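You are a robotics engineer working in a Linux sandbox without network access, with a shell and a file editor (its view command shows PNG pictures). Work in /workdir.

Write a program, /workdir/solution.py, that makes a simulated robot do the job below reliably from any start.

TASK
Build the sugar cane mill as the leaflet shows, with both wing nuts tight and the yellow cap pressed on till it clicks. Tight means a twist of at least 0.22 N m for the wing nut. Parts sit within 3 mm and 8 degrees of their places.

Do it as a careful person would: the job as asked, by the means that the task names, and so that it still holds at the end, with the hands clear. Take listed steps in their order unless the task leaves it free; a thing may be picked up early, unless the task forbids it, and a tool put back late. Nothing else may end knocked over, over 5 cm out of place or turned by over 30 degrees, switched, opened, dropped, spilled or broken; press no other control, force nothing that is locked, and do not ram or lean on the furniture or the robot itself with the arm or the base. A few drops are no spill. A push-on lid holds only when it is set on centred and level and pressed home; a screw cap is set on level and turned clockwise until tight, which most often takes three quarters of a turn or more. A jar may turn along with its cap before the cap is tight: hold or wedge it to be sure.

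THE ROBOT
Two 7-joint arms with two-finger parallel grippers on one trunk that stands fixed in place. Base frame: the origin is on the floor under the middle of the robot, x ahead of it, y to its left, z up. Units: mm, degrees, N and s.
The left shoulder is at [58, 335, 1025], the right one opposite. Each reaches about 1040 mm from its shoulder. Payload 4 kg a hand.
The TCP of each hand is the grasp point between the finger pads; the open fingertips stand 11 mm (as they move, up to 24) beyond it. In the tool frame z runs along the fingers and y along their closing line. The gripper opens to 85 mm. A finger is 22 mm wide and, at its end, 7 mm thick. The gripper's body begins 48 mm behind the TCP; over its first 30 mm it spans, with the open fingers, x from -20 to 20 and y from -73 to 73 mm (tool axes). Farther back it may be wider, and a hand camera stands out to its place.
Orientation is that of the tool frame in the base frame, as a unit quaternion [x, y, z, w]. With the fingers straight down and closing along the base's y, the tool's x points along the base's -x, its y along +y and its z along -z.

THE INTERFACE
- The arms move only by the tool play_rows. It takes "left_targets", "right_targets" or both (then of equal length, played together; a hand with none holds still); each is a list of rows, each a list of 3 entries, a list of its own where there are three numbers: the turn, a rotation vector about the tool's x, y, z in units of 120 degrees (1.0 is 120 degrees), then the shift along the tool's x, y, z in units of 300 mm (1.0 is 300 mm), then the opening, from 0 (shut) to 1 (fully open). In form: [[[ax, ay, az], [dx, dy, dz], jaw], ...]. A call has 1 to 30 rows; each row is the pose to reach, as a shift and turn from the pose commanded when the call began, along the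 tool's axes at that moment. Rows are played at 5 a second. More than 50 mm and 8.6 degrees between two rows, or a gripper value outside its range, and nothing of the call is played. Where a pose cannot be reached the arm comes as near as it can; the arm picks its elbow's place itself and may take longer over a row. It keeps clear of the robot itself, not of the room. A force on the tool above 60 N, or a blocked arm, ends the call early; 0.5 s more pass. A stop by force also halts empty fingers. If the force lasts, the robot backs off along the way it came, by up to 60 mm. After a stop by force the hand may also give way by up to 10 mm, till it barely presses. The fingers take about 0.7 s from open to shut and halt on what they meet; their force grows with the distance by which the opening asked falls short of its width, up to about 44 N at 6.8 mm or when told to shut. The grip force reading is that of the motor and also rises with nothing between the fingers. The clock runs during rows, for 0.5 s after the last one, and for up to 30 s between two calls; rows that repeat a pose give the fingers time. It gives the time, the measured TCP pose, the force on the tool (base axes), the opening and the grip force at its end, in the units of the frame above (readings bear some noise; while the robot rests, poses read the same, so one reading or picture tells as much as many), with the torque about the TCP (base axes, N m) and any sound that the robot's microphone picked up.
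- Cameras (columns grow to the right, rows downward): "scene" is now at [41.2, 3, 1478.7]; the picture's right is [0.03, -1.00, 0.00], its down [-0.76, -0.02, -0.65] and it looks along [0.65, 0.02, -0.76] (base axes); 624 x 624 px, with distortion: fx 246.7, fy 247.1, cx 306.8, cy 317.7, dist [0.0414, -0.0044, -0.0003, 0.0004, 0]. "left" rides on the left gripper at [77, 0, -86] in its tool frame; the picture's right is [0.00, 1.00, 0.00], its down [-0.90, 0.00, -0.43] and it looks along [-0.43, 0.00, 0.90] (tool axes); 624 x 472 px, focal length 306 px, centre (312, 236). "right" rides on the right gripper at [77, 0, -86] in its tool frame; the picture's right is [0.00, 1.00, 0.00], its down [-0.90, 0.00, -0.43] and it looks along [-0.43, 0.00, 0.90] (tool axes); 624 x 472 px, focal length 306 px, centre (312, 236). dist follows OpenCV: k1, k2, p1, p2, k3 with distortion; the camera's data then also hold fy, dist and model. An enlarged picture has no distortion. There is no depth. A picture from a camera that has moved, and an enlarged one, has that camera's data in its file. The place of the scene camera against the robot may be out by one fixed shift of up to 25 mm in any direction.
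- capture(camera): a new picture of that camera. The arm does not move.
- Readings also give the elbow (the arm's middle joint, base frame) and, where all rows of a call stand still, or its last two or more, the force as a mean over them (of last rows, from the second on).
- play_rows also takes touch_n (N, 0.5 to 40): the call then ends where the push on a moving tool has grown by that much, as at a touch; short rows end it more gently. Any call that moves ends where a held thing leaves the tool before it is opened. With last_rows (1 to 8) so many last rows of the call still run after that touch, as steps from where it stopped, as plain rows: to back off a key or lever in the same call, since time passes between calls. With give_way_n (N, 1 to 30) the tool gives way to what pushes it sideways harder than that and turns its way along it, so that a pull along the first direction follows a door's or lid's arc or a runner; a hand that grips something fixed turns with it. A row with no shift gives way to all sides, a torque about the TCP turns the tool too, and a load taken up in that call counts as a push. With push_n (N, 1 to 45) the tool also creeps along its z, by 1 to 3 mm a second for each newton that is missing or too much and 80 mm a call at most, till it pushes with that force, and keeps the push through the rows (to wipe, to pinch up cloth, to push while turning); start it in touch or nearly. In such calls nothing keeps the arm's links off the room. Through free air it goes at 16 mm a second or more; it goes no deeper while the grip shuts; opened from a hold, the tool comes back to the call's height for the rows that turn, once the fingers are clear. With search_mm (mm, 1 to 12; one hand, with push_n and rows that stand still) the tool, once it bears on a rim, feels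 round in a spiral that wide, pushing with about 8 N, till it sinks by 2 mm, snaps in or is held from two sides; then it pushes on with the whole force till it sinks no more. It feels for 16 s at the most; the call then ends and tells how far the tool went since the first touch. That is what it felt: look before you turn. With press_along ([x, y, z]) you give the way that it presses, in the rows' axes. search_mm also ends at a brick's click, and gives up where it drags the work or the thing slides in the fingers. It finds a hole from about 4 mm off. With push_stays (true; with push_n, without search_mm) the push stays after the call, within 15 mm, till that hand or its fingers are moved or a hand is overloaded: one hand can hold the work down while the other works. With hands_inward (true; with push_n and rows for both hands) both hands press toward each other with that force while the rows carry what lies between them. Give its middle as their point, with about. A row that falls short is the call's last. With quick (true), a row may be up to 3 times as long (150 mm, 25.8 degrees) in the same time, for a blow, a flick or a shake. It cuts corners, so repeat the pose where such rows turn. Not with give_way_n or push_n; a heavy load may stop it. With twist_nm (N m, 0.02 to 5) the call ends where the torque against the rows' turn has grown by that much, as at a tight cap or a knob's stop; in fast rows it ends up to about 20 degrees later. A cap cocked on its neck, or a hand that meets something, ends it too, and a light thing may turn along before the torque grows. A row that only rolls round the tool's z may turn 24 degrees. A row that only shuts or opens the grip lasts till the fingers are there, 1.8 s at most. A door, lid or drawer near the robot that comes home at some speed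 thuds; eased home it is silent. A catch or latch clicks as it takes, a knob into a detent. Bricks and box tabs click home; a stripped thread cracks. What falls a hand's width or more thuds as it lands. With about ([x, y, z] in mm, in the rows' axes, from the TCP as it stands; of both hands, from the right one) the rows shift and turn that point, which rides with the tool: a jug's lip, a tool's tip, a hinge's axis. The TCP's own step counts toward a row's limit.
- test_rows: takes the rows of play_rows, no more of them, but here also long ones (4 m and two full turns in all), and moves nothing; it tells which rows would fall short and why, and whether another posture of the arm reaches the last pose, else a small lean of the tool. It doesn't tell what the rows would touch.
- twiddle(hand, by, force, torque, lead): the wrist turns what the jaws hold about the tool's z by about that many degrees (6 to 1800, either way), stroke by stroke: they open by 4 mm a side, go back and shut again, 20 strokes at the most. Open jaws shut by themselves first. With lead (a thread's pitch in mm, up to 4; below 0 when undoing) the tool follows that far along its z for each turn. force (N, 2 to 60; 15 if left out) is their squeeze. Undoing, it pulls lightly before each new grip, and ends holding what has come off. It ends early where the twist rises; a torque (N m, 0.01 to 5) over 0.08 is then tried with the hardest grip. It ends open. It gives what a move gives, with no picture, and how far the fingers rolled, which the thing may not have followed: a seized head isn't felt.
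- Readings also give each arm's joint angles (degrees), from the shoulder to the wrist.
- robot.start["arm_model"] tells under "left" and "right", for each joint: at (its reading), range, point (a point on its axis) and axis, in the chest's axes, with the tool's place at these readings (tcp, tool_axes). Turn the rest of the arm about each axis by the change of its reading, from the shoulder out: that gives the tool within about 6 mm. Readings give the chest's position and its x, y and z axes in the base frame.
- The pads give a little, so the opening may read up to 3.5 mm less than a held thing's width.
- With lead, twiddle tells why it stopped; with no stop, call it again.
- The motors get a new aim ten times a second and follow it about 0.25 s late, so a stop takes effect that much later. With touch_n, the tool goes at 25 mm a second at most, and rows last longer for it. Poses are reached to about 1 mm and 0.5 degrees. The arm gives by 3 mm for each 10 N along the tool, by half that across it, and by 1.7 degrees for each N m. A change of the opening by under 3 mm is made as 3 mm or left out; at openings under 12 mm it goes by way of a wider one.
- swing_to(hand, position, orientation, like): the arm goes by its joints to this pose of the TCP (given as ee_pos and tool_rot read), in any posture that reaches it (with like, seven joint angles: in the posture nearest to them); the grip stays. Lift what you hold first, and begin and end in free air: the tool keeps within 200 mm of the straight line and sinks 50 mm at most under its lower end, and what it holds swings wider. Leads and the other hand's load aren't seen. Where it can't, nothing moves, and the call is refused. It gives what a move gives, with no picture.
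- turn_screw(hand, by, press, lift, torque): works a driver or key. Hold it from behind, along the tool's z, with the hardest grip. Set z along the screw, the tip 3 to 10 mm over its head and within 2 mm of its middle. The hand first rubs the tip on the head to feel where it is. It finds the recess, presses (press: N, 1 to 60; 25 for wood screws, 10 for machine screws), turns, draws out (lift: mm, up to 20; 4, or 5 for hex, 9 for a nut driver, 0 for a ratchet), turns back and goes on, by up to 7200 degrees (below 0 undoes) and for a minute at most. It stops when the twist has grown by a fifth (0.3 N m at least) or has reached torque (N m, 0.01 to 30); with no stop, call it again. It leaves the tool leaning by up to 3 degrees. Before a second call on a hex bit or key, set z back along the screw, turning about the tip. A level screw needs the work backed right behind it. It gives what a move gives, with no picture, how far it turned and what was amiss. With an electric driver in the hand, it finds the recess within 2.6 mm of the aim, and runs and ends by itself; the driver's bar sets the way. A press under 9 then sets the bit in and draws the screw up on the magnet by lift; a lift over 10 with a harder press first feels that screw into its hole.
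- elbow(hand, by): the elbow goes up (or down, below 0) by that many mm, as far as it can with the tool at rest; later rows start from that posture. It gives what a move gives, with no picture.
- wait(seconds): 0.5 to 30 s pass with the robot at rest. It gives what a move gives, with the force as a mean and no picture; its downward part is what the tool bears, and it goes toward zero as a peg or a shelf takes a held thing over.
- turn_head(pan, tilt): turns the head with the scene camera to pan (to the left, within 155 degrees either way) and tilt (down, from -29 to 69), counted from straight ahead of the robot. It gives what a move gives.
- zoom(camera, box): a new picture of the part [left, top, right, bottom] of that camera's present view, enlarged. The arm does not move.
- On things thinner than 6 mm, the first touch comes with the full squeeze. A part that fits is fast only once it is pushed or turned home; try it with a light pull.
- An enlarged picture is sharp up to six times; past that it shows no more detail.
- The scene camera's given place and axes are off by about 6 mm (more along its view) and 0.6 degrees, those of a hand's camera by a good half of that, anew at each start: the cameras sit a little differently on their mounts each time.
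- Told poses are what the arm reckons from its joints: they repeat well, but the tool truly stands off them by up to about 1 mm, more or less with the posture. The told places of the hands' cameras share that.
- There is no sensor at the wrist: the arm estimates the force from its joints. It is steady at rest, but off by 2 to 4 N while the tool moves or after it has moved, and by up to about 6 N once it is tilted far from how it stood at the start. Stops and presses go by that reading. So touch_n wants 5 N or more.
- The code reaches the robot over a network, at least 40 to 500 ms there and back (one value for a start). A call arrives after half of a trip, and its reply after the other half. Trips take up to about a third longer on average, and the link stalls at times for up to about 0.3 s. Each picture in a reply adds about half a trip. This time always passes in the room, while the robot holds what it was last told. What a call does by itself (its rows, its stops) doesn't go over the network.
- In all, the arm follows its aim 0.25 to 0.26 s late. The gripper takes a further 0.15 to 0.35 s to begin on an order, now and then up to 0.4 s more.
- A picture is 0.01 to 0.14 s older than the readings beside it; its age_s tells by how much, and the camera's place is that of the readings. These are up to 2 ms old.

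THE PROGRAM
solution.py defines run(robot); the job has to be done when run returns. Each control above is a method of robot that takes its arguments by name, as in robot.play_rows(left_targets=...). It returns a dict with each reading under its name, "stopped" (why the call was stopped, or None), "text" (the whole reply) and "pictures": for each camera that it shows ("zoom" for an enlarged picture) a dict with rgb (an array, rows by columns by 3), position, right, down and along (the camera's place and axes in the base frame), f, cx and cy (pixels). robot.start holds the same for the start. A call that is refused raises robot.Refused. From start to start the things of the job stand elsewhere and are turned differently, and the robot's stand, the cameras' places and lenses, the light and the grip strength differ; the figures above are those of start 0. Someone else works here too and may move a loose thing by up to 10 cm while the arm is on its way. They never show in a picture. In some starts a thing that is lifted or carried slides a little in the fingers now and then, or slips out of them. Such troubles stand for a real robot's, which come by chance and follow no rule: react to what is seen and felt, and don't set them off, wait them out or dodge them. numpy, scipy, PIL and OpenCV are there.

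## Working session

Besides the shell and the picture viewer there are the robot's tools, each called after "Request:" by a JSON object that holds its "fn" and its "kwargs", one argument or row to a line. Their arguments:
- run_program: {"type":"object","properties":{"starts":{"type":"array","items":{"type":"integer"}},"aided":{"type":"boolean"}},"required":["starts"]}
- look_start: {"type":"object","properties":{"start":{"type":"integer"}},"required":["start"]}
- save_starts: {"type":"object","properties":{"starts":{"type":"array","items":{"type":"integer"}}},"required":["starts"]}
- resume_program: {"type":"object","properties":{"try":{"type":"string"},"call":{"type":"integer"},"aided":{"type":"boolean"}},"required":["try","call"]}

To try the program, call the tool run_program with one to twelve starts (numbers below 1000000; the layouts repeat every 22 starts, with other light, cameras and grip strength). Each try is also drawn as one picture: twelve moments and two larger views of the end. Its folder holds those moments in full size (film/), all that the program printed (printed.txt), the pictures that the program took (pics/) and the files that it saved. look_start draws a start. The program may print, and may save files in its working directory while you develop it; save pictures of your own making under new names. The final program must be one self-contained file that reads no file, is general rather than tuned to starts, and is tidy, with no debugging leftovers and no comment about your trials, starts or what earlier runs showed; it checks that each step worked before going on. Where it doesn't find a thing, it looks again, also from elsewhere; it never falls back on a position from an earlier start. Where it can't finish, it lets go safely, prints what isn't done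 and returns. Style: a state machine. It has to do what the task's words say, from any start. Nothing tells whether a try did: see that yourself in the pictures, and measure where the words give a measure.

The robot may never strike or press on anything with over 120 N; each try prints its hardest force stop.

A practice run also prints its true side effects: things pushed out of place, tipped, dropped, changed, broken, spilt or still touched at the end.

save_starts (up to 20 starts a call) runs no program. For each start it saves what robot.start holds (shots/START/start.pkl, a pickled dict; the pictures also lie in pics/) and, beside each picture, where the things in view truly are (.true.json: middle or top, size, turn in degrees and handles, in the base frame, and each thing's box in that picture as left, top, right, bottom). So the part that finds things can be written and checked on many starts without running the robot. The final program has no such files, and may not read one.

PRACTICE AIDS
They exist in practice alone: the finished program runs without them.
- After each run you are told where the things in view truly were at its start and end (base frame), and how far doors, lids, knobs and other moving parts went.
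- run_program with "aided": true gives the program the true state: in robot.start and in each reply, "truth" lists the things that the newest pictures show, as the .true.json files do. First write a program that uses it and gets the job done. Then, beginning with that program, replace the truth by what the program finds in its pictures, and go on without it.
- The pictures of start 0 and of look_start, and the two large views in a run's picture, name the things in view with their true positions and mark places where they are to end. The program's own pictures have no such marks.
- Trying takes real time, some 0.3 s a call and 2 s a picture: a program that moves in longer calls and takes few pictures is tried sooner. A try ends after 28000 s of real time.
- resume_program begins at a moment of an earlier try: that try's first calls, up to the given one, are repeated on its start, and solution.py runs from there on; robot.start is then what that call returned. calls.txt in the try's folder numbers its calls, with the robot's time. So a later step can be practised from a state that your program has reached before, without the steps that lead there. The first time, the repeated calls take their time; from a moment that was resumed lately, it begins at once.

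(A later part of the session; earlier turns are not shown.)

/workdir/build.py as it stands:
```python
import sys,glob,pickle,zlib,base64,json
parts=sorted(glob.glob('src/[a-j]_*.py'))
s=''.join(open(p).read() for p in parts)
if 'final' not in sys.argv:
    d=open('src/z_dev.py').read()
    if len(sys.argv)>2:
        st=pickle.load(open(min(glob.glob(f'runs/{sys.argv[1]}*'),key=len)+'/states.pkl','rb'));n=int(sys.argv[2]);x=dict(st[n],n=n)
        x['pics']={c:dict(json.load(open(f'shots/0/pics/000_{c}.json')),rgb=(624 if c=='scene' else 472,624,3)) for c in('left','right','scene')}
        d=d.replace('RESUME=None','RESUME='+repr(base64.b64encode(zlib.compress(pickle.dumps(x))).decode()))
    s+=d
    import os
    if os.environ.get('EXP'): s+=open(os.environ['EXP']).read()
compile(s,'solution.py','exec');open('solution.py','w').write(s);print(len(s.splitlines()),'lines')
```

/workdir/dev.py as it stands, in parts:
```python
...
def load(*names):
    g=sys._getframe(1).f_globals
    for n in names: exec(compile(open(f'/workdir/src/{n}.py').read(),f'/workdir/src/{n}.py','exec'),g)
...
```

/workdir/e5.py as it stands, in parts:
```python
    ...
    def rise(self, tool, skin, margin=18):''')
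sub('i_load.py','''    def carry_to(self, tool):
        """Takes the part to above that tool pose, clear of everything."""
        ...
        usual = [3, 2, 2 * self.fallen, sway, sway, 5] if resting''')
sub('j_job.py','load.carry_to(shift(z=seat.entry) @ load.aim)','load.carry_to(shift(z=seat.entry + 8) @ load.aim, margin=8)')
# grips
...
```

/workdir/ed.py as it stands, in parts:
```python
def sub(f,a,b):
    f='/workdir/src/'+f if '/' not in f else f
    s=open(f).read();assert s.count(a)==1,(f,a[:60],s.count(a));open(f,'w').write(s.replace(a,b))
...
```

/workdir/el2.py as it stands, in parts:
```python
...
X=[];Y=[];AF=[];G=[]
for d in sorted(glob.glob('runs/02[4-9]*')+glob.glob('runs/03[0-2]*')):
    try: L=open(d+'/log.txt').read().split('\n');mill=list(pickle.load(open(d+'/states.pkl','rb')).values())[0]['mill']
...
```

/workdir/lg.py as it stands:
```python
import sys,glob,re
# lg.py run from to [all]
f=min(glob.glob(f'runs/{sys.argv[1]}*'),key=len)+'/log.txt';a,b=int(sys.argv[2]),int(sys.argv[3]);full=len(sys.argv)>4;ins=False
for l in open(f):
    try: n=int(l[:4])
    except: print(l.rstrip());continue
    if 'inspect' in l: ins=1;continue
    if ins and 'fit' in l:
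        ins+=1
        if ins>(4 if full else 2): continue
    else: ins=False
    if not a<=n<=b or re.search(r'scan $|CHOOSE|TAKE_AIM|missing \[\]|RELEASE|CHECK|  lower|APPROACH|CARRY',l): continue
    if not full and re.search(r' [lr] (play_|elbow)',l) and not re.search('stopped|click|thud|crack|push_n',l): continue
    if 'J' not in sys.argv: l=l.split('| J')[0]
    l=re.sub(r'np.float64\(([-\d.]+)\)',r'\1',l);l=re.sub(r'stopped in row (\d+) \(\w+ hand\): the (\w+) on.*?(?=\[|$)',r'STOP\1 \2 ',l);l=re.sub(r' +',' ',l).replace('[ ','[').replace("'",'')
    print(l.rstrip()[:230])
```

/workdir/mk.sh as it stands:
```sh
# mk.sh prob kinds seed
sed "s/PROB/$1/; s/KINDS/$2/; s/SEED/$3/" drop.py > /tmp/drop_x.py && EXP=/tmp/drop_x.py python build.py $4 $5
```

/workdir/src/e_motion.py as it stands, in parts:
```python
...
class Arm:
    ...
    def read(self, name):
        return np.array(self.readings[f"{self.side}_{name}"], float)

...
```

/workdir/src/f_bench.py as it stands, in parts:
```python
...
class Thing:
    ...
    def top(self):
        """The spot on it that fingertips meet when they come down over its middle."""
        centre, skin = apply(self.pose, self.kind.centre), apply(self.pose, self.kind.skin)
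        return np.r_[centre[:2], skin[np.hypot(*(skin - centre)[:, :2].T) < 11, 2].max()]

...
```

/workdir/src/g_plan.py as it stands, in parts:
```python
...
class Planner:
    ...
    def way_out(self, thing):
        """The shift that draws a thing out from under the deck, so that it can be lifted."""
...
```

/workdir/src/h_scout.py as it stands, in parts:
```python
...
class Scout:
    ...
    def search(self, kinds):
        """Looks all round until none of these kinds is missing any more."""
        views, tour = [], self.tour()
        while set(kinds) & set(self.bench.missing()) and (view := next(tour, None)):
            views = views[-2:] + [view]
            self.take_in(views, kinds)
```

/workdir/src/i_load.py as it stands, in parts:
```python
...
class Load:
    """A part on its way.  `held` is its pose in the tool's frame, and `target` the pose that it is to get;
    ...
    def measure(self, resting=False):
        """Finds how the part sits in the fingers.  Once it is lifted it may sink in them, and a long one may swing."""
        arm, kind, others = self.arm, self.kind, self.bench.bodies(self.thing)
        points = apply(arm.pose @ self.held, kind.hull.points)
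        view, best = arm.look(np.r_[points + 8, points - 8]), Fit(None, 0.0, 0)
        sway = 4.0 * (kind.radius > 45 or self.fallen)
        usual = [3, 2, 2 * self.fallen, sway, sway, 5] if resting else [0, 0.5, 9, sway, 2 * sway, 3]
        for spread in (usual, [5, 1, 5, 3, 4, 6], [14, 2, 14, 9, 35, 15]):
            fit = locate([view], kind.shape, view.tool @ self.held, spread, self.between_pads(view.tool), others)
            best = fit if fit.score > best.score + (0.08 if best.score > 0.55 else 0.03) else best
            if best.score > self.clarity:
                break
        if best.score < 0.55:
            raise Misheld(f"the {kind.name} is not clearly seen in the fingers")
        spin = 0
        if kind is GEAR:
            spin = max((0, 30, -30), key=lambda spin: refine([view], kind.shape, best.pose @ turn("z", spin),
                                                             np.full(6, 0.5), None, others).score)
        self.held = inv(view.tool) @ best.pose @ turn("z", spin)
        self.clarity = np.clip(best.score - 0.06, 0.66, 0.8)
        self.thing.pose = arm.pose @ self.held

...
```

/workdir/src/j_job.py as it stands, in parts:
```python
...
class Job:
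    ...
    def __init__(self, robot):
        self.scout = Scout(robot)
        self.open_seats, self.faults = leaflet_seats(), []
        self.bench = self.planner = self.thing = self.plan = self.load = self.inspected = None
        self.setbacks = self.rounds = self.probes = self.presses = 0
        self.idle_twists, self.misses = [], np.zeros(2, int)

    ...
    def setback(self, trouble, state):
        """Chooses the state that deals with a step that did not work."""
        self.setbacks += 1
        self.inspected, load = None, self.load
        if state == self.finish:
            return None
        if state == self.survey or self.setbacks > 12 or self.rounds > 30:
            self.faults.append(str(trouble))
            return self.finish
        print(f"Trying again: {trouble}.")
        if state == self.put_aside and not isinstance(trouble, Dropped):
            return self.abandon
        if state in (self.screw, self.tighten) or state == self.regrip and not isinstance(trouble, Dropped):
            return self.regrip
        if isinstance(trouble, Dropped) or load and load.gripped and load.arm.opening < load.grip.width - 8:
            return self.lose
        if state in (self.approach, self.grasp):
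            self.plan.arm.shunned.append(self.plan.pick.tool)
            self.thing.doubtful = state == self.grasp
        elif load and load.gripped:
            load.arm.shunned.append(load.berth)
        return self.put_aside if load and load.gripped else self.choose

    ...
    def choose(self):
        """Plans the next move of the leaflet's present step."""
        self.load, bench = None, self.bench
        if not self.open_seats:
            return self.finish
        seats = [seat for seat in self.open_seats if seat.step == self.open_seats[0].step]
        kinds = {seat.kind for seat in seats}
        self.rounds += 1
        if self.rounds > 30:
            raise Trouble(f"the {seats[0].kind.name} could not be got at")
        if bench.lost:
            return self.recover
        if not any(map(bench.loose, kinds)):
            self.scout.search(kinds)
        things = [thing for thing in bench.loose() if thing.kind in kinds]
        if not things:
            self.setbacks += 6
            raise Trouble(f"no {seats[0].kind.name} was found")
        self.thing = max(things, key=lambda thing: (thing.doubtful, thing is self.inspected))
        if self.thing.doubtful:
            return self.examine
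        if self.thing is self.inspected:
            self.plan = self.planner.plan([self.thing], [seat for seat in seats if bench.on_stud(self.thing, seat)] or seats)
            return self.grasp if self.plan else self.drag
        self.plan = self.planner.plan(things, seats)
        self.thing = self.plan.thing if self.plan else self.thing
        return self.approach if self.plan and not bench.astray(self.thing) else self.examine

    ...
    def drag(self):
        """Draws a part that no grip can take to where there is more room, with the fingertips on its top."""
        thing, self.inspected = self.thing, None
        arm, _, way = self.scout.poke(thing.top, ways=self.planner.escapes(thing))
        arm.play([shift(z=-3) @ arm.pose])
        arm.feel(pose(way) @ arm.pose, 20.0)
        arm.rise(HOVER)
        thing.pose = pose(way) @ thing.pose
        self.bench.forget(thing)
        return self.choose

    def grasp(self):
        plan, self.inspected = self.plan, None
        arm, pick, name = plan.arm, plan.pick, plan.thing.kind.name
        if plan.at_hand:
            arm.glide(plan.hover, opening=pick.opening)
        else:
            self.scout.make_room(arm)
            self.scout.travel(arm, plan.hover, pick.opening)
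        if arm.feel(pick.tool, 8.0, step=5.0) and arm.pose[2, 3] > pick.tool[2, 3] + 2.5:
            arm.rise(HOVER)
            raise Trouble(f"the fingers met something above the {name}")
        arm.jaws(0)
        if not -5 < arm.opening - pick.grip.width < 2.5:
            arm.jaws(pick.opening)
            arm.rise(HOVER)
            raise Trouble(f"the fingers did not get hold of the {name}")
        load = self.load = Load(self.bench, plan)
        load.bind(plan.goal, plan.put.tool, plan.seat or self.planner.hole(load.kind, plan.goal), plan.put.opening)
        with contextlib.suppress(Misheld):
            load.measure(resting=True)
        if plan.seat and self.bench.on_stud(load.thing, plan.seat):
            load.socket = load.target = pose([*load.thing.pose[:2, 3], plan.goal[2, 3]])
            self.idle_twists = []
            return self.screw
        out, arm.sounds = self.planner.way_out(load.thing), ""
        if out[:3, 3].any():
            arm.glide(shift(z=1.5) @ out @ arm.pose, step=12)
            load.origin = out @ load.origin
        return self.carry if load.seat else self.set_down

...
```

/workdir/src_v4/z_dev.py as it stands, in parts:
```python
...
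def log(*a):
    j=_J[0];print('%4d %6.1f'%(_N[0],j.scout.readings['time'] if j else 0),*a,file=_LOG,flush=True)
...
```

```bash
cd /workdir && cat > /tmp/e.py <<'EOF'
from ed import *
sub('j_job.py','self.setbacks = self.rounds = self.probes = self.presses = 0','self.setbacks = self.rounds = self.probes = self.presses = self.fumbles = 0')
sub('j_job.py','''            self.thing.doubtful = state == self.grasp
''','''            self.thing.doubtful = state == self.grasp
            self.fumbles += state == self.grasp
''')
sub('j_job.py','''            return self.grasp if self.plan else self.drag
''','''            return self.grasp if self.plan and self.fumbles < 3 else self.drag
''')
sub('j_job.py','''        """Draws a part that no grip can take to where there is more room, with the fingertips on its top."""
        thing, self.inspected = self.thing, None
''','''        """Draws a part that the fingers cannot get round to where there is more room, with the fingertips on its top."""
        thing, self.inspected, self.fumbles = self.thing, None, 0
''')
sub('j_job.py','''        load = self.load = Load(self.bench, plan)
''','''        load = self.load = Load(self.bench, plan)
        out, arm.sounds, self.fumbles = self.planner.way_out(load.thing), "", 0
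''')
sub('j_job.py','''        out, arm.sounds = self.planner.way_out(load.thing), ""
''','')
sub('i_load.py','''        for spread in (usual, [5, 1, 5, 3, 4, 6], [14, 2, 14, 9, 35, 15]):
''','''        wider = ([6, 2, 0, 0, 0, 9],) if resting and not self.fallen else ([5, 1, 5, 3, 4, 6], [14, 2, 14, 9, 35, 15])
        for spread in (usual, *wider):
''')
EOF
python /tmp/e.py; python - <<'EOF'
import glob,re
# resting measures that needed wider spreads, in recent runs
for d in sorted(glob.glob('/workdir/runs/0[23][0-9]*/log.txt')):
    if int(d.split('/')[-2][:3])<26: continue
    L=open(d).read().split('\n')
    for i,l in enumerate(L):
        if 'GRASP' in l:
            F=[]
            for m in L[i+1:i+14]:
                if re.search('CARRY|SET_DOWN|setback|SCREW',m): break
                if ' fit ' in m: F.append(re.sub(r'\s+',' ',m.split('fit')[1]))
            lean=re.search(r'lean(\d+)',L[i-1])
            if len(F)>1 and lean and lean.group(1)=='0':
                s=[float(re.search(r'(\d\.\d\d) ',f).group(1)) for f in F]
                if max(s[1:])>s[0]+(0.08 if s[0]>0.55 else 0.03): print(d.split('/')[-2],l[:4],F[0],'->',F[s.index(max(s))])
EOF
```

```text
026_start1  370  gear 0.59 900 [ 0.4 0.2 0. -0. -0. -0.3] ->  gear 0.67 900 [ 0.9 0.3 -1.3 0.1 0.1 -0.2]
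026_start1  389  gear 0.64 900 [ 0.5 0.2 0. -0. -0. -0.3] ->  gear 0.73 900 [ 0.8 0.2 -1.1 0.2 -0.1 -0.1]
026_start12  406  gear 0.64 900 [-0.4 -0. 0. -0. -0. -0.1] ->  gear 0.76 900 [ 0.1 0.1 -1.5 -0. 0.1 -0. ]
026_start12  425  gear 0.60 900 [-1.5 0.1 0. 0. -0. 0. ] ->  gear 0.71 900 [-1. 0.1 -1.5 -0.1 0.1 -0.1]
026_start12  444  gear 0.60 900 [-1.4 -0.2 0. 0. -0. 0.1] ->  gear 0.72 900 [-0.9 -0.3 -1.5 -0.1 0.1 -0. ]
026_start12  466  gear 0.61 900 [-0.9 -0.2 0. -0. -0. -0. ] ->  gear 0.74 900 [-0.4 -0.1 -1.5 -0. 0.1 0.1]
026_start12  485  gear 0.67 900 [ 0.1 0.3 0. -0. -0. -0.3] ->  gear 0.78 900 [ 0.4 0.4 -1.4 0.1 0.1 0. ]
026_start13  385  gear 0.66 900 [-0.6 -0.4 0. -0. -0. -0.4] ->  gear 0.79 900 [-0.1 -0.3 -1.4 -0. -0.1 -0.2]
026_start13  404  gear 0.66 900 [-0.6 -0.3 0. -0. -0. -0.4] ->  gear 0.79 900 [-0.1 -0.2 -1.4 0.2 -0. -0.3]
026_start13  447  crank 0.50 547 [-2.4 -0.2 0. -1.5 -0.9 5.7] ->  crank 0.77 462 [-3.7 -0.1 3.2 4.4 1.1 10.4]
026_start15   45  bush 0.71 480 [-0.4 -0.1 0. -0. 0. 0.1] ->  bush 0.94 473 [ 0.4 0.1 -1.6 1. 0.2 -0. ]
026_start17  158  top beam 0.65 356 [-2.5 -0.5 0. 4. 1.4 0.3] ->  top beam 0.77 359 [-0.3 -0.1 -2.6 5.1 0.2 0.1]
026_start17  359  gear 0.65 900 [ 1.3 -0.2 0. 0. -0. -0.2] ->  gear 0.78 900 [ 1.8 -0.1 -1.5 0. 0. -0.2]
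026_start17  379  gear 0.65 900 [ 0.1 0.2 0. -0. -0. -0.2] ->  gear 0.79 900 [ 0.6 0.4 -1.5 0.1 -0. -0. ]
026_start19  439  gear 0.63 900 [-1.1 -0.7 0. 0. -0. -0.6] ->  gear 0.77 900 [-0.5 -0.6 -1.4 -0. -0. -0.4]
026_start19  458  gear 0.64 900 [-1.7 -0.6 0. 0. -0. -0.2] ->  gear 0.75 900 [-1.2 -0.7 -1.3 0. -0.1 -0.2]
026_start2   43  bush 0.70 468 [-1.8 -0.4 0. -0. 0. 0. ] ->  bush 0.94 470 [-1. -0.3 -1.6 0.2 0.4 0. ]
026_start25   23  bush 0.67 474 [-2.1 -0.3 0. -0. -0. 0. ] ->  bush 0.91 476 [-1.2 -0.2 -1.7 -0.3 0.1 -0.1]
026_start25   67  bush 0.67 475 [-2. 0.4 0. -0. -0. -0.1] ->  bush 0.92 476 [-1.1 0.5 -1.6 -0.1 0.2 -0.1]
026_start25  267  wing nut 0.70 549 [-2.3 -0.4 0. -0. -0. -2.8] ->  wing nut 0.78 529 [-1.2 -0.2 -1.8 0.7 -0.1 -2.4]
026_start25  351  gear 0.60 900 [-2.2 0.1 0. 0. -0. -0. ] ->  gear 0.76 900 [-1.5 -0.1 -2. 0. -0.2 -0.1]
026_start25  371  gear 0.56 900 [-1.8 -0.4 0. -0. -0. -0.1] ->  gear 0.75 900 [-0.6 -0.2 -2.1 0.1 -0.1 0.1]
026_start25  391  gear 0.61 900 [-1.9 -0.5 0. -0. -0. -0.2] ->  gear 0.77 900 [-1.3 -0.3 -1.8 0.2 -0.2 -0. ]
026_start25  434  cap 0.71 275 [-1.3 -0.1 0. 0. -0. -0.4] ->  cap 0.90 278 [-1.1 0. -1.7 0. 0. 0. ]
026_start9  409  gear 0.67 900 [-0.4 -0.4 0. -0. -0. -0.2] ->  gear 0.80 900 [ 0.2 -0.3 -1.6 0.1 0.1 -0.1]
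026_start9  429  gear 0.64 900 [-0.7 -0.1 0. -0. 0. -0.1] ->  gear 0.81 900 [ 0.1 0.1 -1.6 0.1 0.2 0. ]
026_start9  449  gear 0.69 900 [-0.8 -0.3 0. -0. -0. -0.2] ->  gear 0.85 900 [-0.5 -0.2 -1.4 0.1 0.1 -0.2]
028_start15  486  gear 0.53 900 [-2.7 -0.2 0. -0. -0. -0.4] ->  gear 0.77 900 [ 0. -0.2 -2.5 0. 0. -0. ]
028_start15  506  gear 0.57 900 [-1.1 -0.2 0. 0. -0. 0.2] ->  gear 0.75 900 [ 0.1 -0.3 -2.2 -0. -0. 0.1]
028_start15  526  gear 0.63 900 [-0.4 0.1 0. 0. -0. 0.1] ->  gear 0.79 900 [ 0.2 0. -1.9 -0. -0.1 -0. ]
028_start15  597  cap 0.71 269 [-1. 0.1 0. 0. -0. -0.4] ->  cap 0.92 275 [-0.1 0.1 -1.7 0.2 0.2 -0. ]
029_start28   45  bush 0.69 479 [-0.6 0.5 0. -0. -0. -0.1] ->  bush 0.96 485 [ 0.4 0.4 -1.7 -0.1 0.2 -0.1]
029_start28  156  cane guide 0.71 433 [ 0.3 -0. 0. -0.7 -0.6 -0.9] ->  cane guide 0.89 420 [ 1.5 -0.3 -1.6 0. 0.3 -0.3]
029_start28  373  gear 0.63 900 [-1.5 0.1 0. 0. 0. -0. ] ->  gear 0.80 900 [-0.4 0.1 -1.8 0.1 0.1 -0. ]
029_start28  425  gear 0.64 900 [-1. -0.3 0. 0. -0. -0.1] ->  gear 0.81 900 [-0.3 -0.4 -1.9 -0. 0.1 -0.2]
029_start28  445  gear 0.62 900 [-1.7 -0. 0. 0. 0. 0.1] ->  gear 0.78 900 [-1. -0.2 -1.8 0. 0.2 0. ]
029_start28  465  gear 0.61 900 [-1.2 0.3 0. -0. -0. 0. ] ->  gear 0.80 900 [ 0.1 0.4 -2.1 0.1 0.1 0. ]
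029_start28  486  gear 0.67 900 [-1. 1. 0. 0. 0. -0.1] ->  gear 0.81 900 [-0.7 0.9 -1.6 -0. 0.1 -0.2]
029_start33   30  bush 0.66 477 [-0.8 0. 0. 0. -0. -0.3] ->  bush 0.94 484 [ 0.3 0. -1.9 -0. 0.2 -0. ]
029_start33   58  bush 0.65 477 [-1. -0.1 0. -0. -0. -0.3] ->  bush 0.95 483 [ 0.1 -0.2 -1.9 -0.4 0.4 0. ]
029_start33  186  top beam 0.62 364 [-2.7 0.7 0. -0.8 2.4 -0.4] ->  top beam 0.84 368 [ 0.4 0.3 -4. -4.4 0.2 -0. ]
029_start33  463  gear 0.59 900 [-1.5 0.7 0. 0. -0. -0.1] ->  gear 0.79 900 [-0.1 0.6 -2.3 -0. 0.2 -0.2]
029_start33  483  gear 0.57 900 [-1.2 0.1 0. 0. -0. 0. ] ->  gear 0.77 900 [ 0.2 -0.1 -2.2 0. 0.2 -0.1]
029_start33  503  gear 0.61 900 [-0.8 -0. 0. -0. -0. -0.2] ->  gear 0.78 900 [ 0.1 0.1 -2.4 0. 0. -0.1]
029_start33  570  cap 0.68 267 [-1.5 -0.3 0. -0. -0. -0.3] ->  cap 0.91 275 [-0.3 -0.2 -2. -0. 0.4 -0. ]
029_start36   45  bush 0.69 399 [-0.7 0.3 0. -0. 0. -0.6] ->  bush 0.92 409 [ 0.5 0. -1.5 -0. 0.4 0. ]
029_start36  113  bush 0.65 477 [-1.3 0.5 0. 0. -0. 0.6] ->  bush 0.91 479 [-0.3 0.4 -1.7 0.5 0.3 -0. ]
029_start36  133  bush 0.72 470 [-1. 0.6 0. -0. 0. -0.2] ->  bush 0.92 470 [-0.5 0.7 -1.4 0.1 0.4 0.2]
029_start36  467  gear 0.61 900 [-1.3 0.2 0. 0. -0. 0. ] ->  gear 0.76 900 [-0.7 0.1 -1.8 0. 0. -0.1]
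029_start36  486  gear 0.57 900 [-1.2 0.7 0. 0. -0. -0.1] ->  gear 0.76 900 [ 0. 0.5 -2.1 0.1 0.2 -0.1]
029_start36  506  gear 0.63 900 [-1.2 -0. 0. 0. -0. -0. ] ->  gear 0.77 900 [-0.9 -0.1 -1.8 0.1 0. -0.1]
029_start36  546  cap 0.71 286 [-1.3 0.5 0. 0. -0. 0.7] ->  cap 0.91 290 [-0.7 0.4 -1.6 0.1 0.3 0.4]
029_start37  405  gear 0.65 900 [-0.2 0.1 0. -0. -0. -0.2] ->  gear 0.80 900 [ 0.6 0.2 -1.5 0. 0.3 -0.1]
029_start37  425  gear 0.62 900 [ 0.2 0.4 0. 0. -0. 0. ] ->  gear 0.78 900 [ 1.1 0.2 -1.6 0.2 0.2 -0.1]
029_start37  445  gear 0.68 900 [ 0.2 -0.1 0. -0. -0. -0.1] ->  gear 0.80 900 [ 0.6 -0.1 -1.4 0.1 0.1 0.1]
029_start40  147  cane guide 0.69 427 [-0.3 -0.5 0. 0.8 0.5 0.7] ->  cane guide 0.80 423 [-0.9 -0.5 0.8 0.1 0.1 0.2]
029_start40  166  top beam 0.62 350 [-1. -0.5 0. 1.4 1.6 0.5] ->  top beam 0.72 353 [ 0.5 -0.1 -2.2 5. 0.2 0.2]
029_start40  365  gear 0.62 900 [-1. -0.8 0. -0. -0. -0.2] ->  gear 0.76 900 [-0.4 -0.7 -1.5 0.1 0.2 -0.1]
029_start40  385  gear 0.59 900 [-1.8 -0.2 0. 0. -0. 0. ] ->  gear 0.74 900 [-1.2 -0.3 -1.8 0. 0. -0.1]
029_start40  405  gear 0.61 900 [-1.8 0.2 0. 0. -0. -0.3] ->  gear 0.76 900 [-1.4 0.2 -1.6 0.1 -0. -0.3]
030_start24  210  top beam 0.71 336 [ 0.4 0.8 0. -0.9 -3.2 1.1] ->  top beam 0.85 348 [ 0.4 0.2 -4.1 -5.3 -0.2 1. ]
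031_start24  210  top beam 0.68 336 [-0.1 0.7 0. -1.7 -3.5 1.2] ->  top beam 0.86 349 [-0.1 0.2 -4.6 -5.2 -0.1 1.1]
032_start46  150  long roller 0.70 582 [ 0.9 -0.4 0. -0.3 0.3 -0.6] ->  long roller 0.78 605 [-0.4 -0.5 3.2 -0.2 -1.1 -0.4]
032_start46  397  gear 0.66 900 [-1.8 0.4 0. -0. -0. -0. ] ->  gear 0.80 900 [-1.3 0.3 -1.4 -0. 0.1 -0. ]
032_start46  417  gear 0.68 900 [-1.8 -0.3 0. -0. -0. -0.1] ->  gear 0.80 900 [-1.2 -0.2 -1.3 -0.1 0.2 -0. ]
032_start46  437  gear 0.69 900 [-1.3 -0.3 0. -0. -0. -0.2] ->  gear 0.79 900 [-0.9 -0.3 -1.1 0. 0. -0.1]
032_start48  386  gear 0.64 900 [-1.1 -0. 0. 0. -0. 0.1] ->  gear 0.73 900 [-0.7 0. -1.1 -0.1 -0.1 0.1]
032_start48  405  gear 0.63 900 [-0.7 0.2 0. 0. -0. -0.2] ->  gear 0.75 900 [-0.2 0.2 -1.3 0.1 -0.2 -0.2]
032_start48  425  gear 0.67 900 [-1. -0.2 0. -0. -0. 0.1] ->  gear 0.76 900 [-0.7 -0.2 -1.3 -0.1 -0.1 0.1]
032_start49  401  gear 0.71 900 [-0.9 -0.1 0. 0. 0. -0.3] ->  gear 0.80 900 [-0.5 -0.2 -1.1 -0. -0.1 -0.3]
032_start49  421  gear 0.66 900 [-1.2 0.3 0. 0. -0. -0.1] ->  gear 0.79 900 [-0.9 0.3 -1.4 0. 0.1 -0.1]
032_start51   73  bush 0.67 478 [-2.2 0.2 0. -0. -0. 0.4] ->  bush 0.96 491 [-1. 0.2 -2.1 -0.1 0.3 0.1]
032_start51  178  top beam 0.59 361 [-3.3 1.1 0. 2.5 3.7 -0.4] ->  top beam 0.80 363 [-1.1 0.2 -4.7 -4.9 0.2 0.2]
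032_start51  388  gear 0.58 900 [-2. 0.5 0. -0. -0. -0.2] ->  gear 0.81 900 [-0.6 0.5 -2.4 0. 0.1 -0.2]
032_start51  407  gear 0.60 900 [-1.1 0.5 0. 0. -0. 0.1] ->  gear 0.81 900 [ 0.2 0.5 -2.3 -0. 0.1 0.1]
032_start51  427  gear 0.60 900 [-1.4 -0.4 0. -0. -0. -0.1] ->  gear 0.79 900 [-0.6 -0.3 -2.3 0.1 0. -0. ]
032_start52  184  top beam 0.70 334 [-1.3 0.6 0. -3. -2.8 1.1] ->  top beam 0.87 346 [-1.3 0.2 -3.7 -5. -0. 1. ]
032_start52  393  gear 0.67 900 [-0.7 -0.5 0. -0. -0. -0.5] ->  gear 0.81 900 [-0.2 -0.3 -1.4 0. -0. -0.3]
032_start52  412  gear 0.64 900 [-0.7 -0.2 0. 0. -0. -0. ] ->  gear 0.78 900 [ 0.1 -0.3 -1.6 0. 0.1 -0.1]
032_start52  432  gear 0.65 900 [-0.7 -1. 0. -0. -0. -0.1] ->  gear 0.79 900 [-0.2 -0.9 -1.5 -0. 0. -0.1]
032_start54  255  top beam 0.65 361 [-2.4 0.6 0. -3.6 2.1 -0.2] ->  top beam 0.84 366 [ 0.4 0.2 -3.5 -5.1 0.2 0.1]
032_start54  465  gear 0.70 900 [-0.7 0.6 0. -0. 0. -0. ] ->  gear 0.80 900 [-0.2 0.7 -0.9 -0. 0.1 0. ]
032_start54  484  gear 0.67 900 [-1. 0.4 0. -0. -0. -0.1] ->  gear 0.77 900 [-0.7 0.4 -1.1 -0.1 0. -0.1]
032_start58   53  bush 0.64 386 [-0.7 0.2 0. -0. 0. -0.2] ->  bush 0.92 389 [ 1.2 -0. -2. 0.1 0.5 -0. ]
032_start58   73  bush 0.66 469 [ 0.5 0.1 0. -0. -0. 0.1] ->  bush 0.92 471 [ 1.2 0.1 -1.9 -0. 0.5 0.1]
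032_start58  379  gear 0.62 900 [ 0.4 -0.4 0. 0. 0. -0.2] ->  gear 0.76 900 [ 1.1 -0.5 -2.1 -0. 0.3 -0.4]
032_start58  400  gear 0.55 900 [ 0.1 0.2 0. 0. 0. -0.4] ->  gear 0.77 900 [ 1.7 0. -2.5 -0. 0.2 -0.3]
032_start58  420  gear 0.60 900 [ 1. 0.1 0. 0. -0. 0. ] ->  gear 0.76 900 [ 1.4 -0. -2.1 -0. 0.3 -0.2]
032_start58  492  cap 0.69 273 [ 0.7 -0.6 0. -0. -0. -0.3] ->  cap 0.91 277 [ 1.5 -0.6 -1.9 -0.1 0.5 -0.5]
032_start60  168  top beam 0.65 354 [-0.7 -0.5 0. 3.7 1.8 0.3] ->  top beam 0.82 357 [ 1.5 -0.1 -2.9 5. -0. 0.1]
032_start60  358  gear 0.69 900 [ 0.4 -0.3 0. -0. 0. 0. ] ->  gear 0.77 900 [ 0.8 -0.3 -0.8 -0.1 0.1 -0.1]
034_start21  259  top beam 0.65 351 [-3. 0.9 0. 3. 2.9 -0.4] ->  top beam 0.86 339 [-0.4 0.2 -3.4 -4.7 0.1 0.1]
034_start21  468  gear 0.63 900 [-0.9 -0.5 0. 0. -0. -0. ] ->  gear 0.81 900 [ 0.2 -0.5 -1.8 0. 0.1 -0. ]
034_start21  487  gear 0.65 900 [ 0.3 -0.5 0. -0. -0. -0.3] ->  gear 0.82 900 [ 1. -0.3 -1.9 -0. 0. -0.1]
034_start21  507  gear 0.61 900 [ 0.1 -0.8 0. -0. -0. 0. ] ->  gear 0.78 900 [ 1.2 -0.7 -1.7 0. 0.1 0.1]
034_start50   48  bush 0.67 474 [-1.4 0.1 0. -0. -0. -0.1] ->  bush 0.91 475 [-0.6 0.1 -1.6 -0. 0.3 0. ]
034_start50  201  cane guide 0.66 409 [-0.6 -0.2 0. -0.3 -0.3 0.3] ->  cane guide 0.79 409 [ 0.2 -0.1 -1. 0. 0.2 0.6]
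034_start50  219  top beam 0.66 309 [-0.7 0. 0. 0.8 0.7 0.1] ->  top beam 0.76 310 [ 0. -0.2 -1.4 0.4 -0.2 0.2]
034_start50  241  wing nut 0.64 516 [-1.5 -0.7 0. -0. 0. 1.8] ->  wing nut 0.75 518 [-0.8 -0.6 -1.4 -0.4 1.5 2.1]
034_start50  420  gear 0.59 900 [-1.7 0.1 0. -0. -0. -0.1] ->  gear 0.73 900 [-0.7 0.2 -1.8 -0.1 0.2 -0.1]
034_start50  440  gear 0.57 900 [-1.8 0.2 0. -0. -0. -0.1] ->  gear 0.71 900 [-0.7 0.3 -2.1 -0. 0.1 0. ]
034_start50  460  gear 0.59 900 [-1.3 -0.2 0. 0. 0. -0.1] ->  gear 0.72 900 [-1. -0.2 -1.8 0.1 0.1 -0.1]
034_start50  479  gear 0.58 900 [-1.6 0.5 0. 0. -0. 0.1] ->  gear 0.72 900 [-0.7 0.5 -1.8 0. 0.2 0.1]
034_start50  501  crank 0.54 181 [-2.7 0.4 0. -1.7 -2.9 0.8] ->  crank 0.59 190 [-3.5 -0.3 6.8 -0.5 -1.8 0.5]
034_start50  629  crank 0.53 538 [-3.2 -0.5 0. -4. -3. 5.5] ->  crank 0.62 548 [-1.1 -0.3 -3.3 3.9 3. 8.3]
034_start62  439  gear 0.68 900 [-1.2 -0.3 0. -0. -0. 0.1] ->  gear 0.81 900 [-0.7 -0.2 -1.3 0. -0. 0.2]
034_start62  479  gear 0.68 900 [-0.8 0.7 0. 0. -0. -0.1] ->  gear 0.80 900 [-0.5 0.7 -1.3 0. -0.1 -0.1]
```

```bash
cd /workdir && cat > /tmp/e.py <<'EOF'
from ed import *
sub('i_load.py','''        wider = ([6, 2, 0, 0, 0, 9],) if resting and not self.fallen else ([5, 1, 5, 3, 4, 6], [14, 2, 14, 9, 35, 15])
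        for spread in (usual, *wider):
''','''        for spread in (usual, [5, 1, 5, 3, 4, 6], [14, 2, 14, 9, 35, 15]):
''')
EOF
python /tmp/e.py; sed -i "s/runs\/02\[4-9\]\*')+glob.glob('runs\/03\[0-2\]\*')/runs\/03[4-9]*')/" el2.py; python el2.py; echo; python lg.py 034_start21 118 136 | cut -c1-170; echo; python lg.py 034_start62 156 180 | cut -c1-170
```

```text
540 [-0.15  0.06  0.08  0.2   0.03 -0.17] 17.32505258447403 2.3842903404499713 [ 3.59  7.95 10.8 ]
elbow calls 13 before [21.03 24.6  30.76] after [10.79 13.89 24.3 ]
(121, '034_start62', '457', 12, 293) (159, '034_start20', '5', 1, 266) (195, '034_start21', '470', -2, 243) (320, '034_start50', '462', -5, 126) 
 120 256.5 forget
 120 256.5 forgot short roller [675.5 282.7 746.9]
 120 256.5 admit
 120 256.5 admit [(long roller, 0.63, 2021), (short roller, 0.8, 1637), (long roller, 0.63, 2021), (short roller, 0.8, 1637)] (array([676.1, 284.3, 747. ]), 90)
 120 256.5 plan short roller [676.1 284.3 747. ] lean90 left w 50 tilt 75 roll 0 open 66 cost11.5 STOP [-89.5 275.7 -33.6] cpu6.3
 120 256.5 GRASP short roller
 123 293.1 l play_ 12 {touch_n: 8.0} [671.2 284.6 785. ] w66.0 F [-1.4 -0.6 1. ] Tz-0.07 stopped in row 8 (left hand): TOUCH
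 124 294.6 setback the fingers met something above the short roller
 124 294.6 EXAMINE
 134 306.5 forget
 134 306.5 forgot short roller [676.1 284.3 747. ]
 134 306.5 admit
 134 306.5 admit [(long roller, 0.27, 1945), (short roller, 0.3, 1600)] None
 134 306.5 RECOVER

 156 315.8 fit cane guide 0.85 275 [0. -0.1 -0. 0. 0. -0.3]
 156 315.8 fit cane guide 0.87 275 [-0.3 0.1 -0.5 0.1 0. -0.3]
 156 315.8 plan top beam [527.9 106.6 728.1] lean0 left w 42 tilt 0 roll 6 open 58 cost2.5 seat [-0. 0. 80.] cpu0.3
 159 322.9 fit top beam 0.80 485 [-0. -0. -0. -0. 0. 0.]
 159 322.9 plan top beam [527.9 106.2 728.1] lean0 left w 42 tilt 0 roll 6 open 58 cost0.5 seat [-0. 0. 80.] cpu0.2
 159 322.9 GRASP top beam
 161 330.5 l play_ 12 {touch_n: 8.0} [526. 106.3 758. ] w58.0 F [-1. -0.9 0.5] Tz0.14 stopped in row 12 (left hand): TOUCH
 162 332.1 setback the fingers met something above the top beam
 162 332.1 EXAMINE
 166 339.5 forget
 166 339.5 forgot top beam [527.9 106.2 728.1]
 173 348.4 forget
 173 348.4 forgot top beam [527.9 106.2 728.1]
 173 348.4 admit
 173 348.4 admit [(top beam, 0.22, 2033)] None
 173 348.4 RECOVER
 176 354.9 EXAMINE
```

```bash
cd /workdir; for d in runs/033_* runs/034_*; do echo $d $(stat -c %y $d/calls.txt | cut -c12-19) $(stat -c %y $d/film.png | cut -c12-19); done; nproc; uptime; python build.py 034_start20 97
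```

```text
runs/033_start20 00:00:00 00:00:00
runs/033_start21 00:00:00 00:00:00
runs/033_start44 00:00:00 00:00:00
runs/033_start45 00:00:00 00:00:00
runs/033_start47 00:00:00 00:00:00
runs/033_start50 00:00:00 00:00:00
runs/033_start53 00:00:00 00:00:00
runs/033_start55 00:00:00 00:00:00
runs/033_start56 00:00:00 00:00:00
runs/033_start57 00:00:00 00:00:00
runs/034_start20 00:00:00 00:00:00
runs/034_start21 00:00:00 00:00:00
runs/034_start50 00:00:00 00:00:00
runs/034_start62 00:00:00 00:00:00
2
 17:10:11 up 1 day, 50 min,  0 users,  load average: 0.27, 0.11, 0.04
2691 lines
```

```bash
cd /workdir && echo "_LIMIT=165" > /tmp/lim.py && EXP=/tmp/lim.py python build.py 034_start20 97
```

```text
2692 lines
```

Request:
{"fn": "resume_program", "kwargs": {
  "try": "034_start20",
  "call": 97
}}

```text
start 20: the program ran to its end; ended at 427 s after 68 calls; force stops 0; side effects: trapiche bush2 is still touched; picture: runs/035_start20/film.png
truly, at the start (base frame, mm): brass bush middle [787.0, 228.0, 729.0], turned 99.0 degrees; short roller middle [490.0, 570.0, 782.0], turned -41.0 degrees; red gear wheel middle [564.0, -380.0, 731.0], turned 88.0 degrees; brass bush middle [644.0, -202.0, 729.0], turned -173.0 degrees; long drive roller middle [644.0, 319.0, 796.0], turned 6.0 degrees; red gear wheel middle [826.0, -166.0, 731.0], turned 93.0 degrees; brass bush middle [664.0, -143.0, 729.0], turned 84.0 degrees; short roller middle [467.0, 286.0, 782.0], turned 56.0 degrees; red gear wheel middle [506.0, -251.0, 731.0], turned -154.0 degrees; cane guide middle [556.0, 304.0, 759.0], turned 0.0 degrees; top beam middle [529.0, 97.0, 728.0], turned -94.0 degrees; mill crank middle [494.0, -137.0, 755.0], turned 153.0 degrees; wing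 nut middle [689.0, 597.0, 730.0], turned -143.0 degrees; wing nut middle [830.0, 341.0, 730.0], turned -16.0 degrees; yellow shaft cap middle [717.0, -254.0, 728.0], turned 87.0 degrees; wooden roller holder middle [556.0, 414.0, 731.0], turned -90.0 degrees
truly, at the end (base frame, mm): brass bush middle [640.0, 36.0, 760.0], turned 83.0 degrees; short roller middle [490.0, 570.0, 782.0], turned -41.0 degrees; red gear wheel middle [564.0, -380.0, 731.0], turned 88.0 degrees; brass bush middle [640.0, 90.0, 760.0], turned -173.0 degrees; long drive roller middle [644.0, 319.0, 796.0], turned 6.0 degrees; red gear wheel middle [826.0, -166.0, 731.0], turned 93.0 degrees; brass bush middle [640.0, 145.0, 777.0], turned 166.0 degrees; short roller middle [467.0, 286.0, 782.0], turned 56.0 degrees; red gear wheel middle [506.0, -251.0, 731.0], turned -154.0 degrees; cane guide middle [556.0, 304.0, 759.0], turned 0.0 degrees; top beam middle [529.0, 97.0, 728.0], turned -94.0 degrees; mill crank middle [494.0, -137.0, 755.0], turned 153.0 degrees; wing nut middle [689.0, 597.0, 730.0], turned -143.0 degrees; yellow shaft cap middle [717.0, -254.0, 728.0], turned 87.0 degrees; wooden roller holder middle [556.0, 414.0, 731.0], turned -90.0 degrees; leaflet middle [994.0, 121.0, 853.0], turned -86.0 degrees
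setback 141 carry stopped in row 7 (left hand): the held thing left the tool; the commanded pose is now the measured one 
Trying again: stopped in row 7 (left hand): the held thing left the tool; the commanded pose is now the measured one.
Traceback (most recent call last):
  File "solution.py", line 1088, in glide
    self.run([row for a, b in zip(stops, stops[1:]) for row in eased(a, b, step)], opening)
    ~~~~~~~~^^^^^^^^^^^^^^^^^^^^^^^^^^^^^^^^^^^^^^^^^^^^^^^^^^^^^^^^^^^^^^^^^^^^^^^^^^^^^^^
  File "solution.py", line 1079, in run
    reply = self.play(poses, opening)
  File "solution.py", line 1069, in play
    reply = self.call("play_rows", **{f"{self.side}_targets": rows}, **options)
  File "solution.py", line 2624, in _c
    if _N[0]>_LIMIT: raise KeyboardInterrupt
                     ^^^^^^^^^^^^^^^^^^^^^^^
KeyboardInterrupt
end: calls 166 time 426.6 real 525 cpu 398
```

```bash
cd /workdir && python lg.py 035 97 166 | grep -v " fit \|forg\|admit$" | cut -c1-170 | head -30; cp -r src src_v5; sh mk.sh 0.3 '()' 11
```

```text
 97 215.8 EXAMINE
 107 227.8 admit [(bush, 0.74, 1629), (wing nut, 0.47, 1504), (cap, 0.53, 924), (bush, 0.75, 1629), (wing nut, 0.52, 1656), (cap, 0.54, 1021)] (array([562.8, 138.2, 742.1
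 107 227.8 plan bush [562.8 138.2 742.1] lean115 left w 30 tilt 120 roll 0 open 41 cost13.8 STOP [74. 306. -31.4] cpu36.7
 107 227.8 GRASP bush
 112 265.7 SET_DOWN
 120 282.8 l play_ 8 {touch_n: 7.0} [706.4 402.4 742.4] w30.0 F [0.1 -1.3 1.7] Tz0.35 stopped in row 6 (left hand): TOUCH
 120 282.8 -> 4.51
 122 285.5 EXAMINE
 133 301.3 admit [(bush, 0.79, 1621), (wing nut, 0.44, 1706), (cap, 0.52, 1023), (bush, 0.79, 1619), (wing nut, 0.45, 1645), (cap, 0.53, 1024)] (array([723. , 390.8, 734.
 133 301.3 plan bush [723. 390.8 734.1] lean59 left w 30 tilt 45 roll 0 open 46 cost9.2 seat [-0. 54. -10.] cpu0.4
 133 301.3 GRASP bush
 141 348.0 l play_ 7 [551.6 137. 827.5] w0.0 F [-1.3 0.1 0.4] Tz-0.08 stopped in row 7 (left hand): the held thing left the tool
 141 348.0 setback stopped in row 7 (left hand): the held thing left the tool; the commanded pose is now the measured one
 141 348.0 LOSE
 142 349.4 RECOVER
 146 356.2 EXAMINE
 156 374.7 admit [(bush, 0.78, 1564), (wing nut, 0.39, 1663), (cap, 0.45, 1014), (bush, 0.78, 1564), (wing nut, 0.43, 1589), (cap, 0.5, 1199)] (array([472.9, 200.9, 734.1
 156 374.7 plan bush [472.9 200.9 734.1] lean60 left w 30 tilt 45 roll 0 open 46 cost7.6 seat [-0. 54. -10.] cpu0.5
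 156 374.7 GRASP bush
 164 423.4 INSERT bush
 166 426.6 Traceback (most recent call last):
  File "solution.py", line 2689, in run
    try: j.run()
         ~~~~~^^
  File "solution.py", line 2250, in run
    state = state()
  File "solution.py", line 2656, in g
    try: r=f(s,*a,**k)
           ~^^^^^^^^^^
  File "solution.py", line 2451, in insert
2724 lines
```

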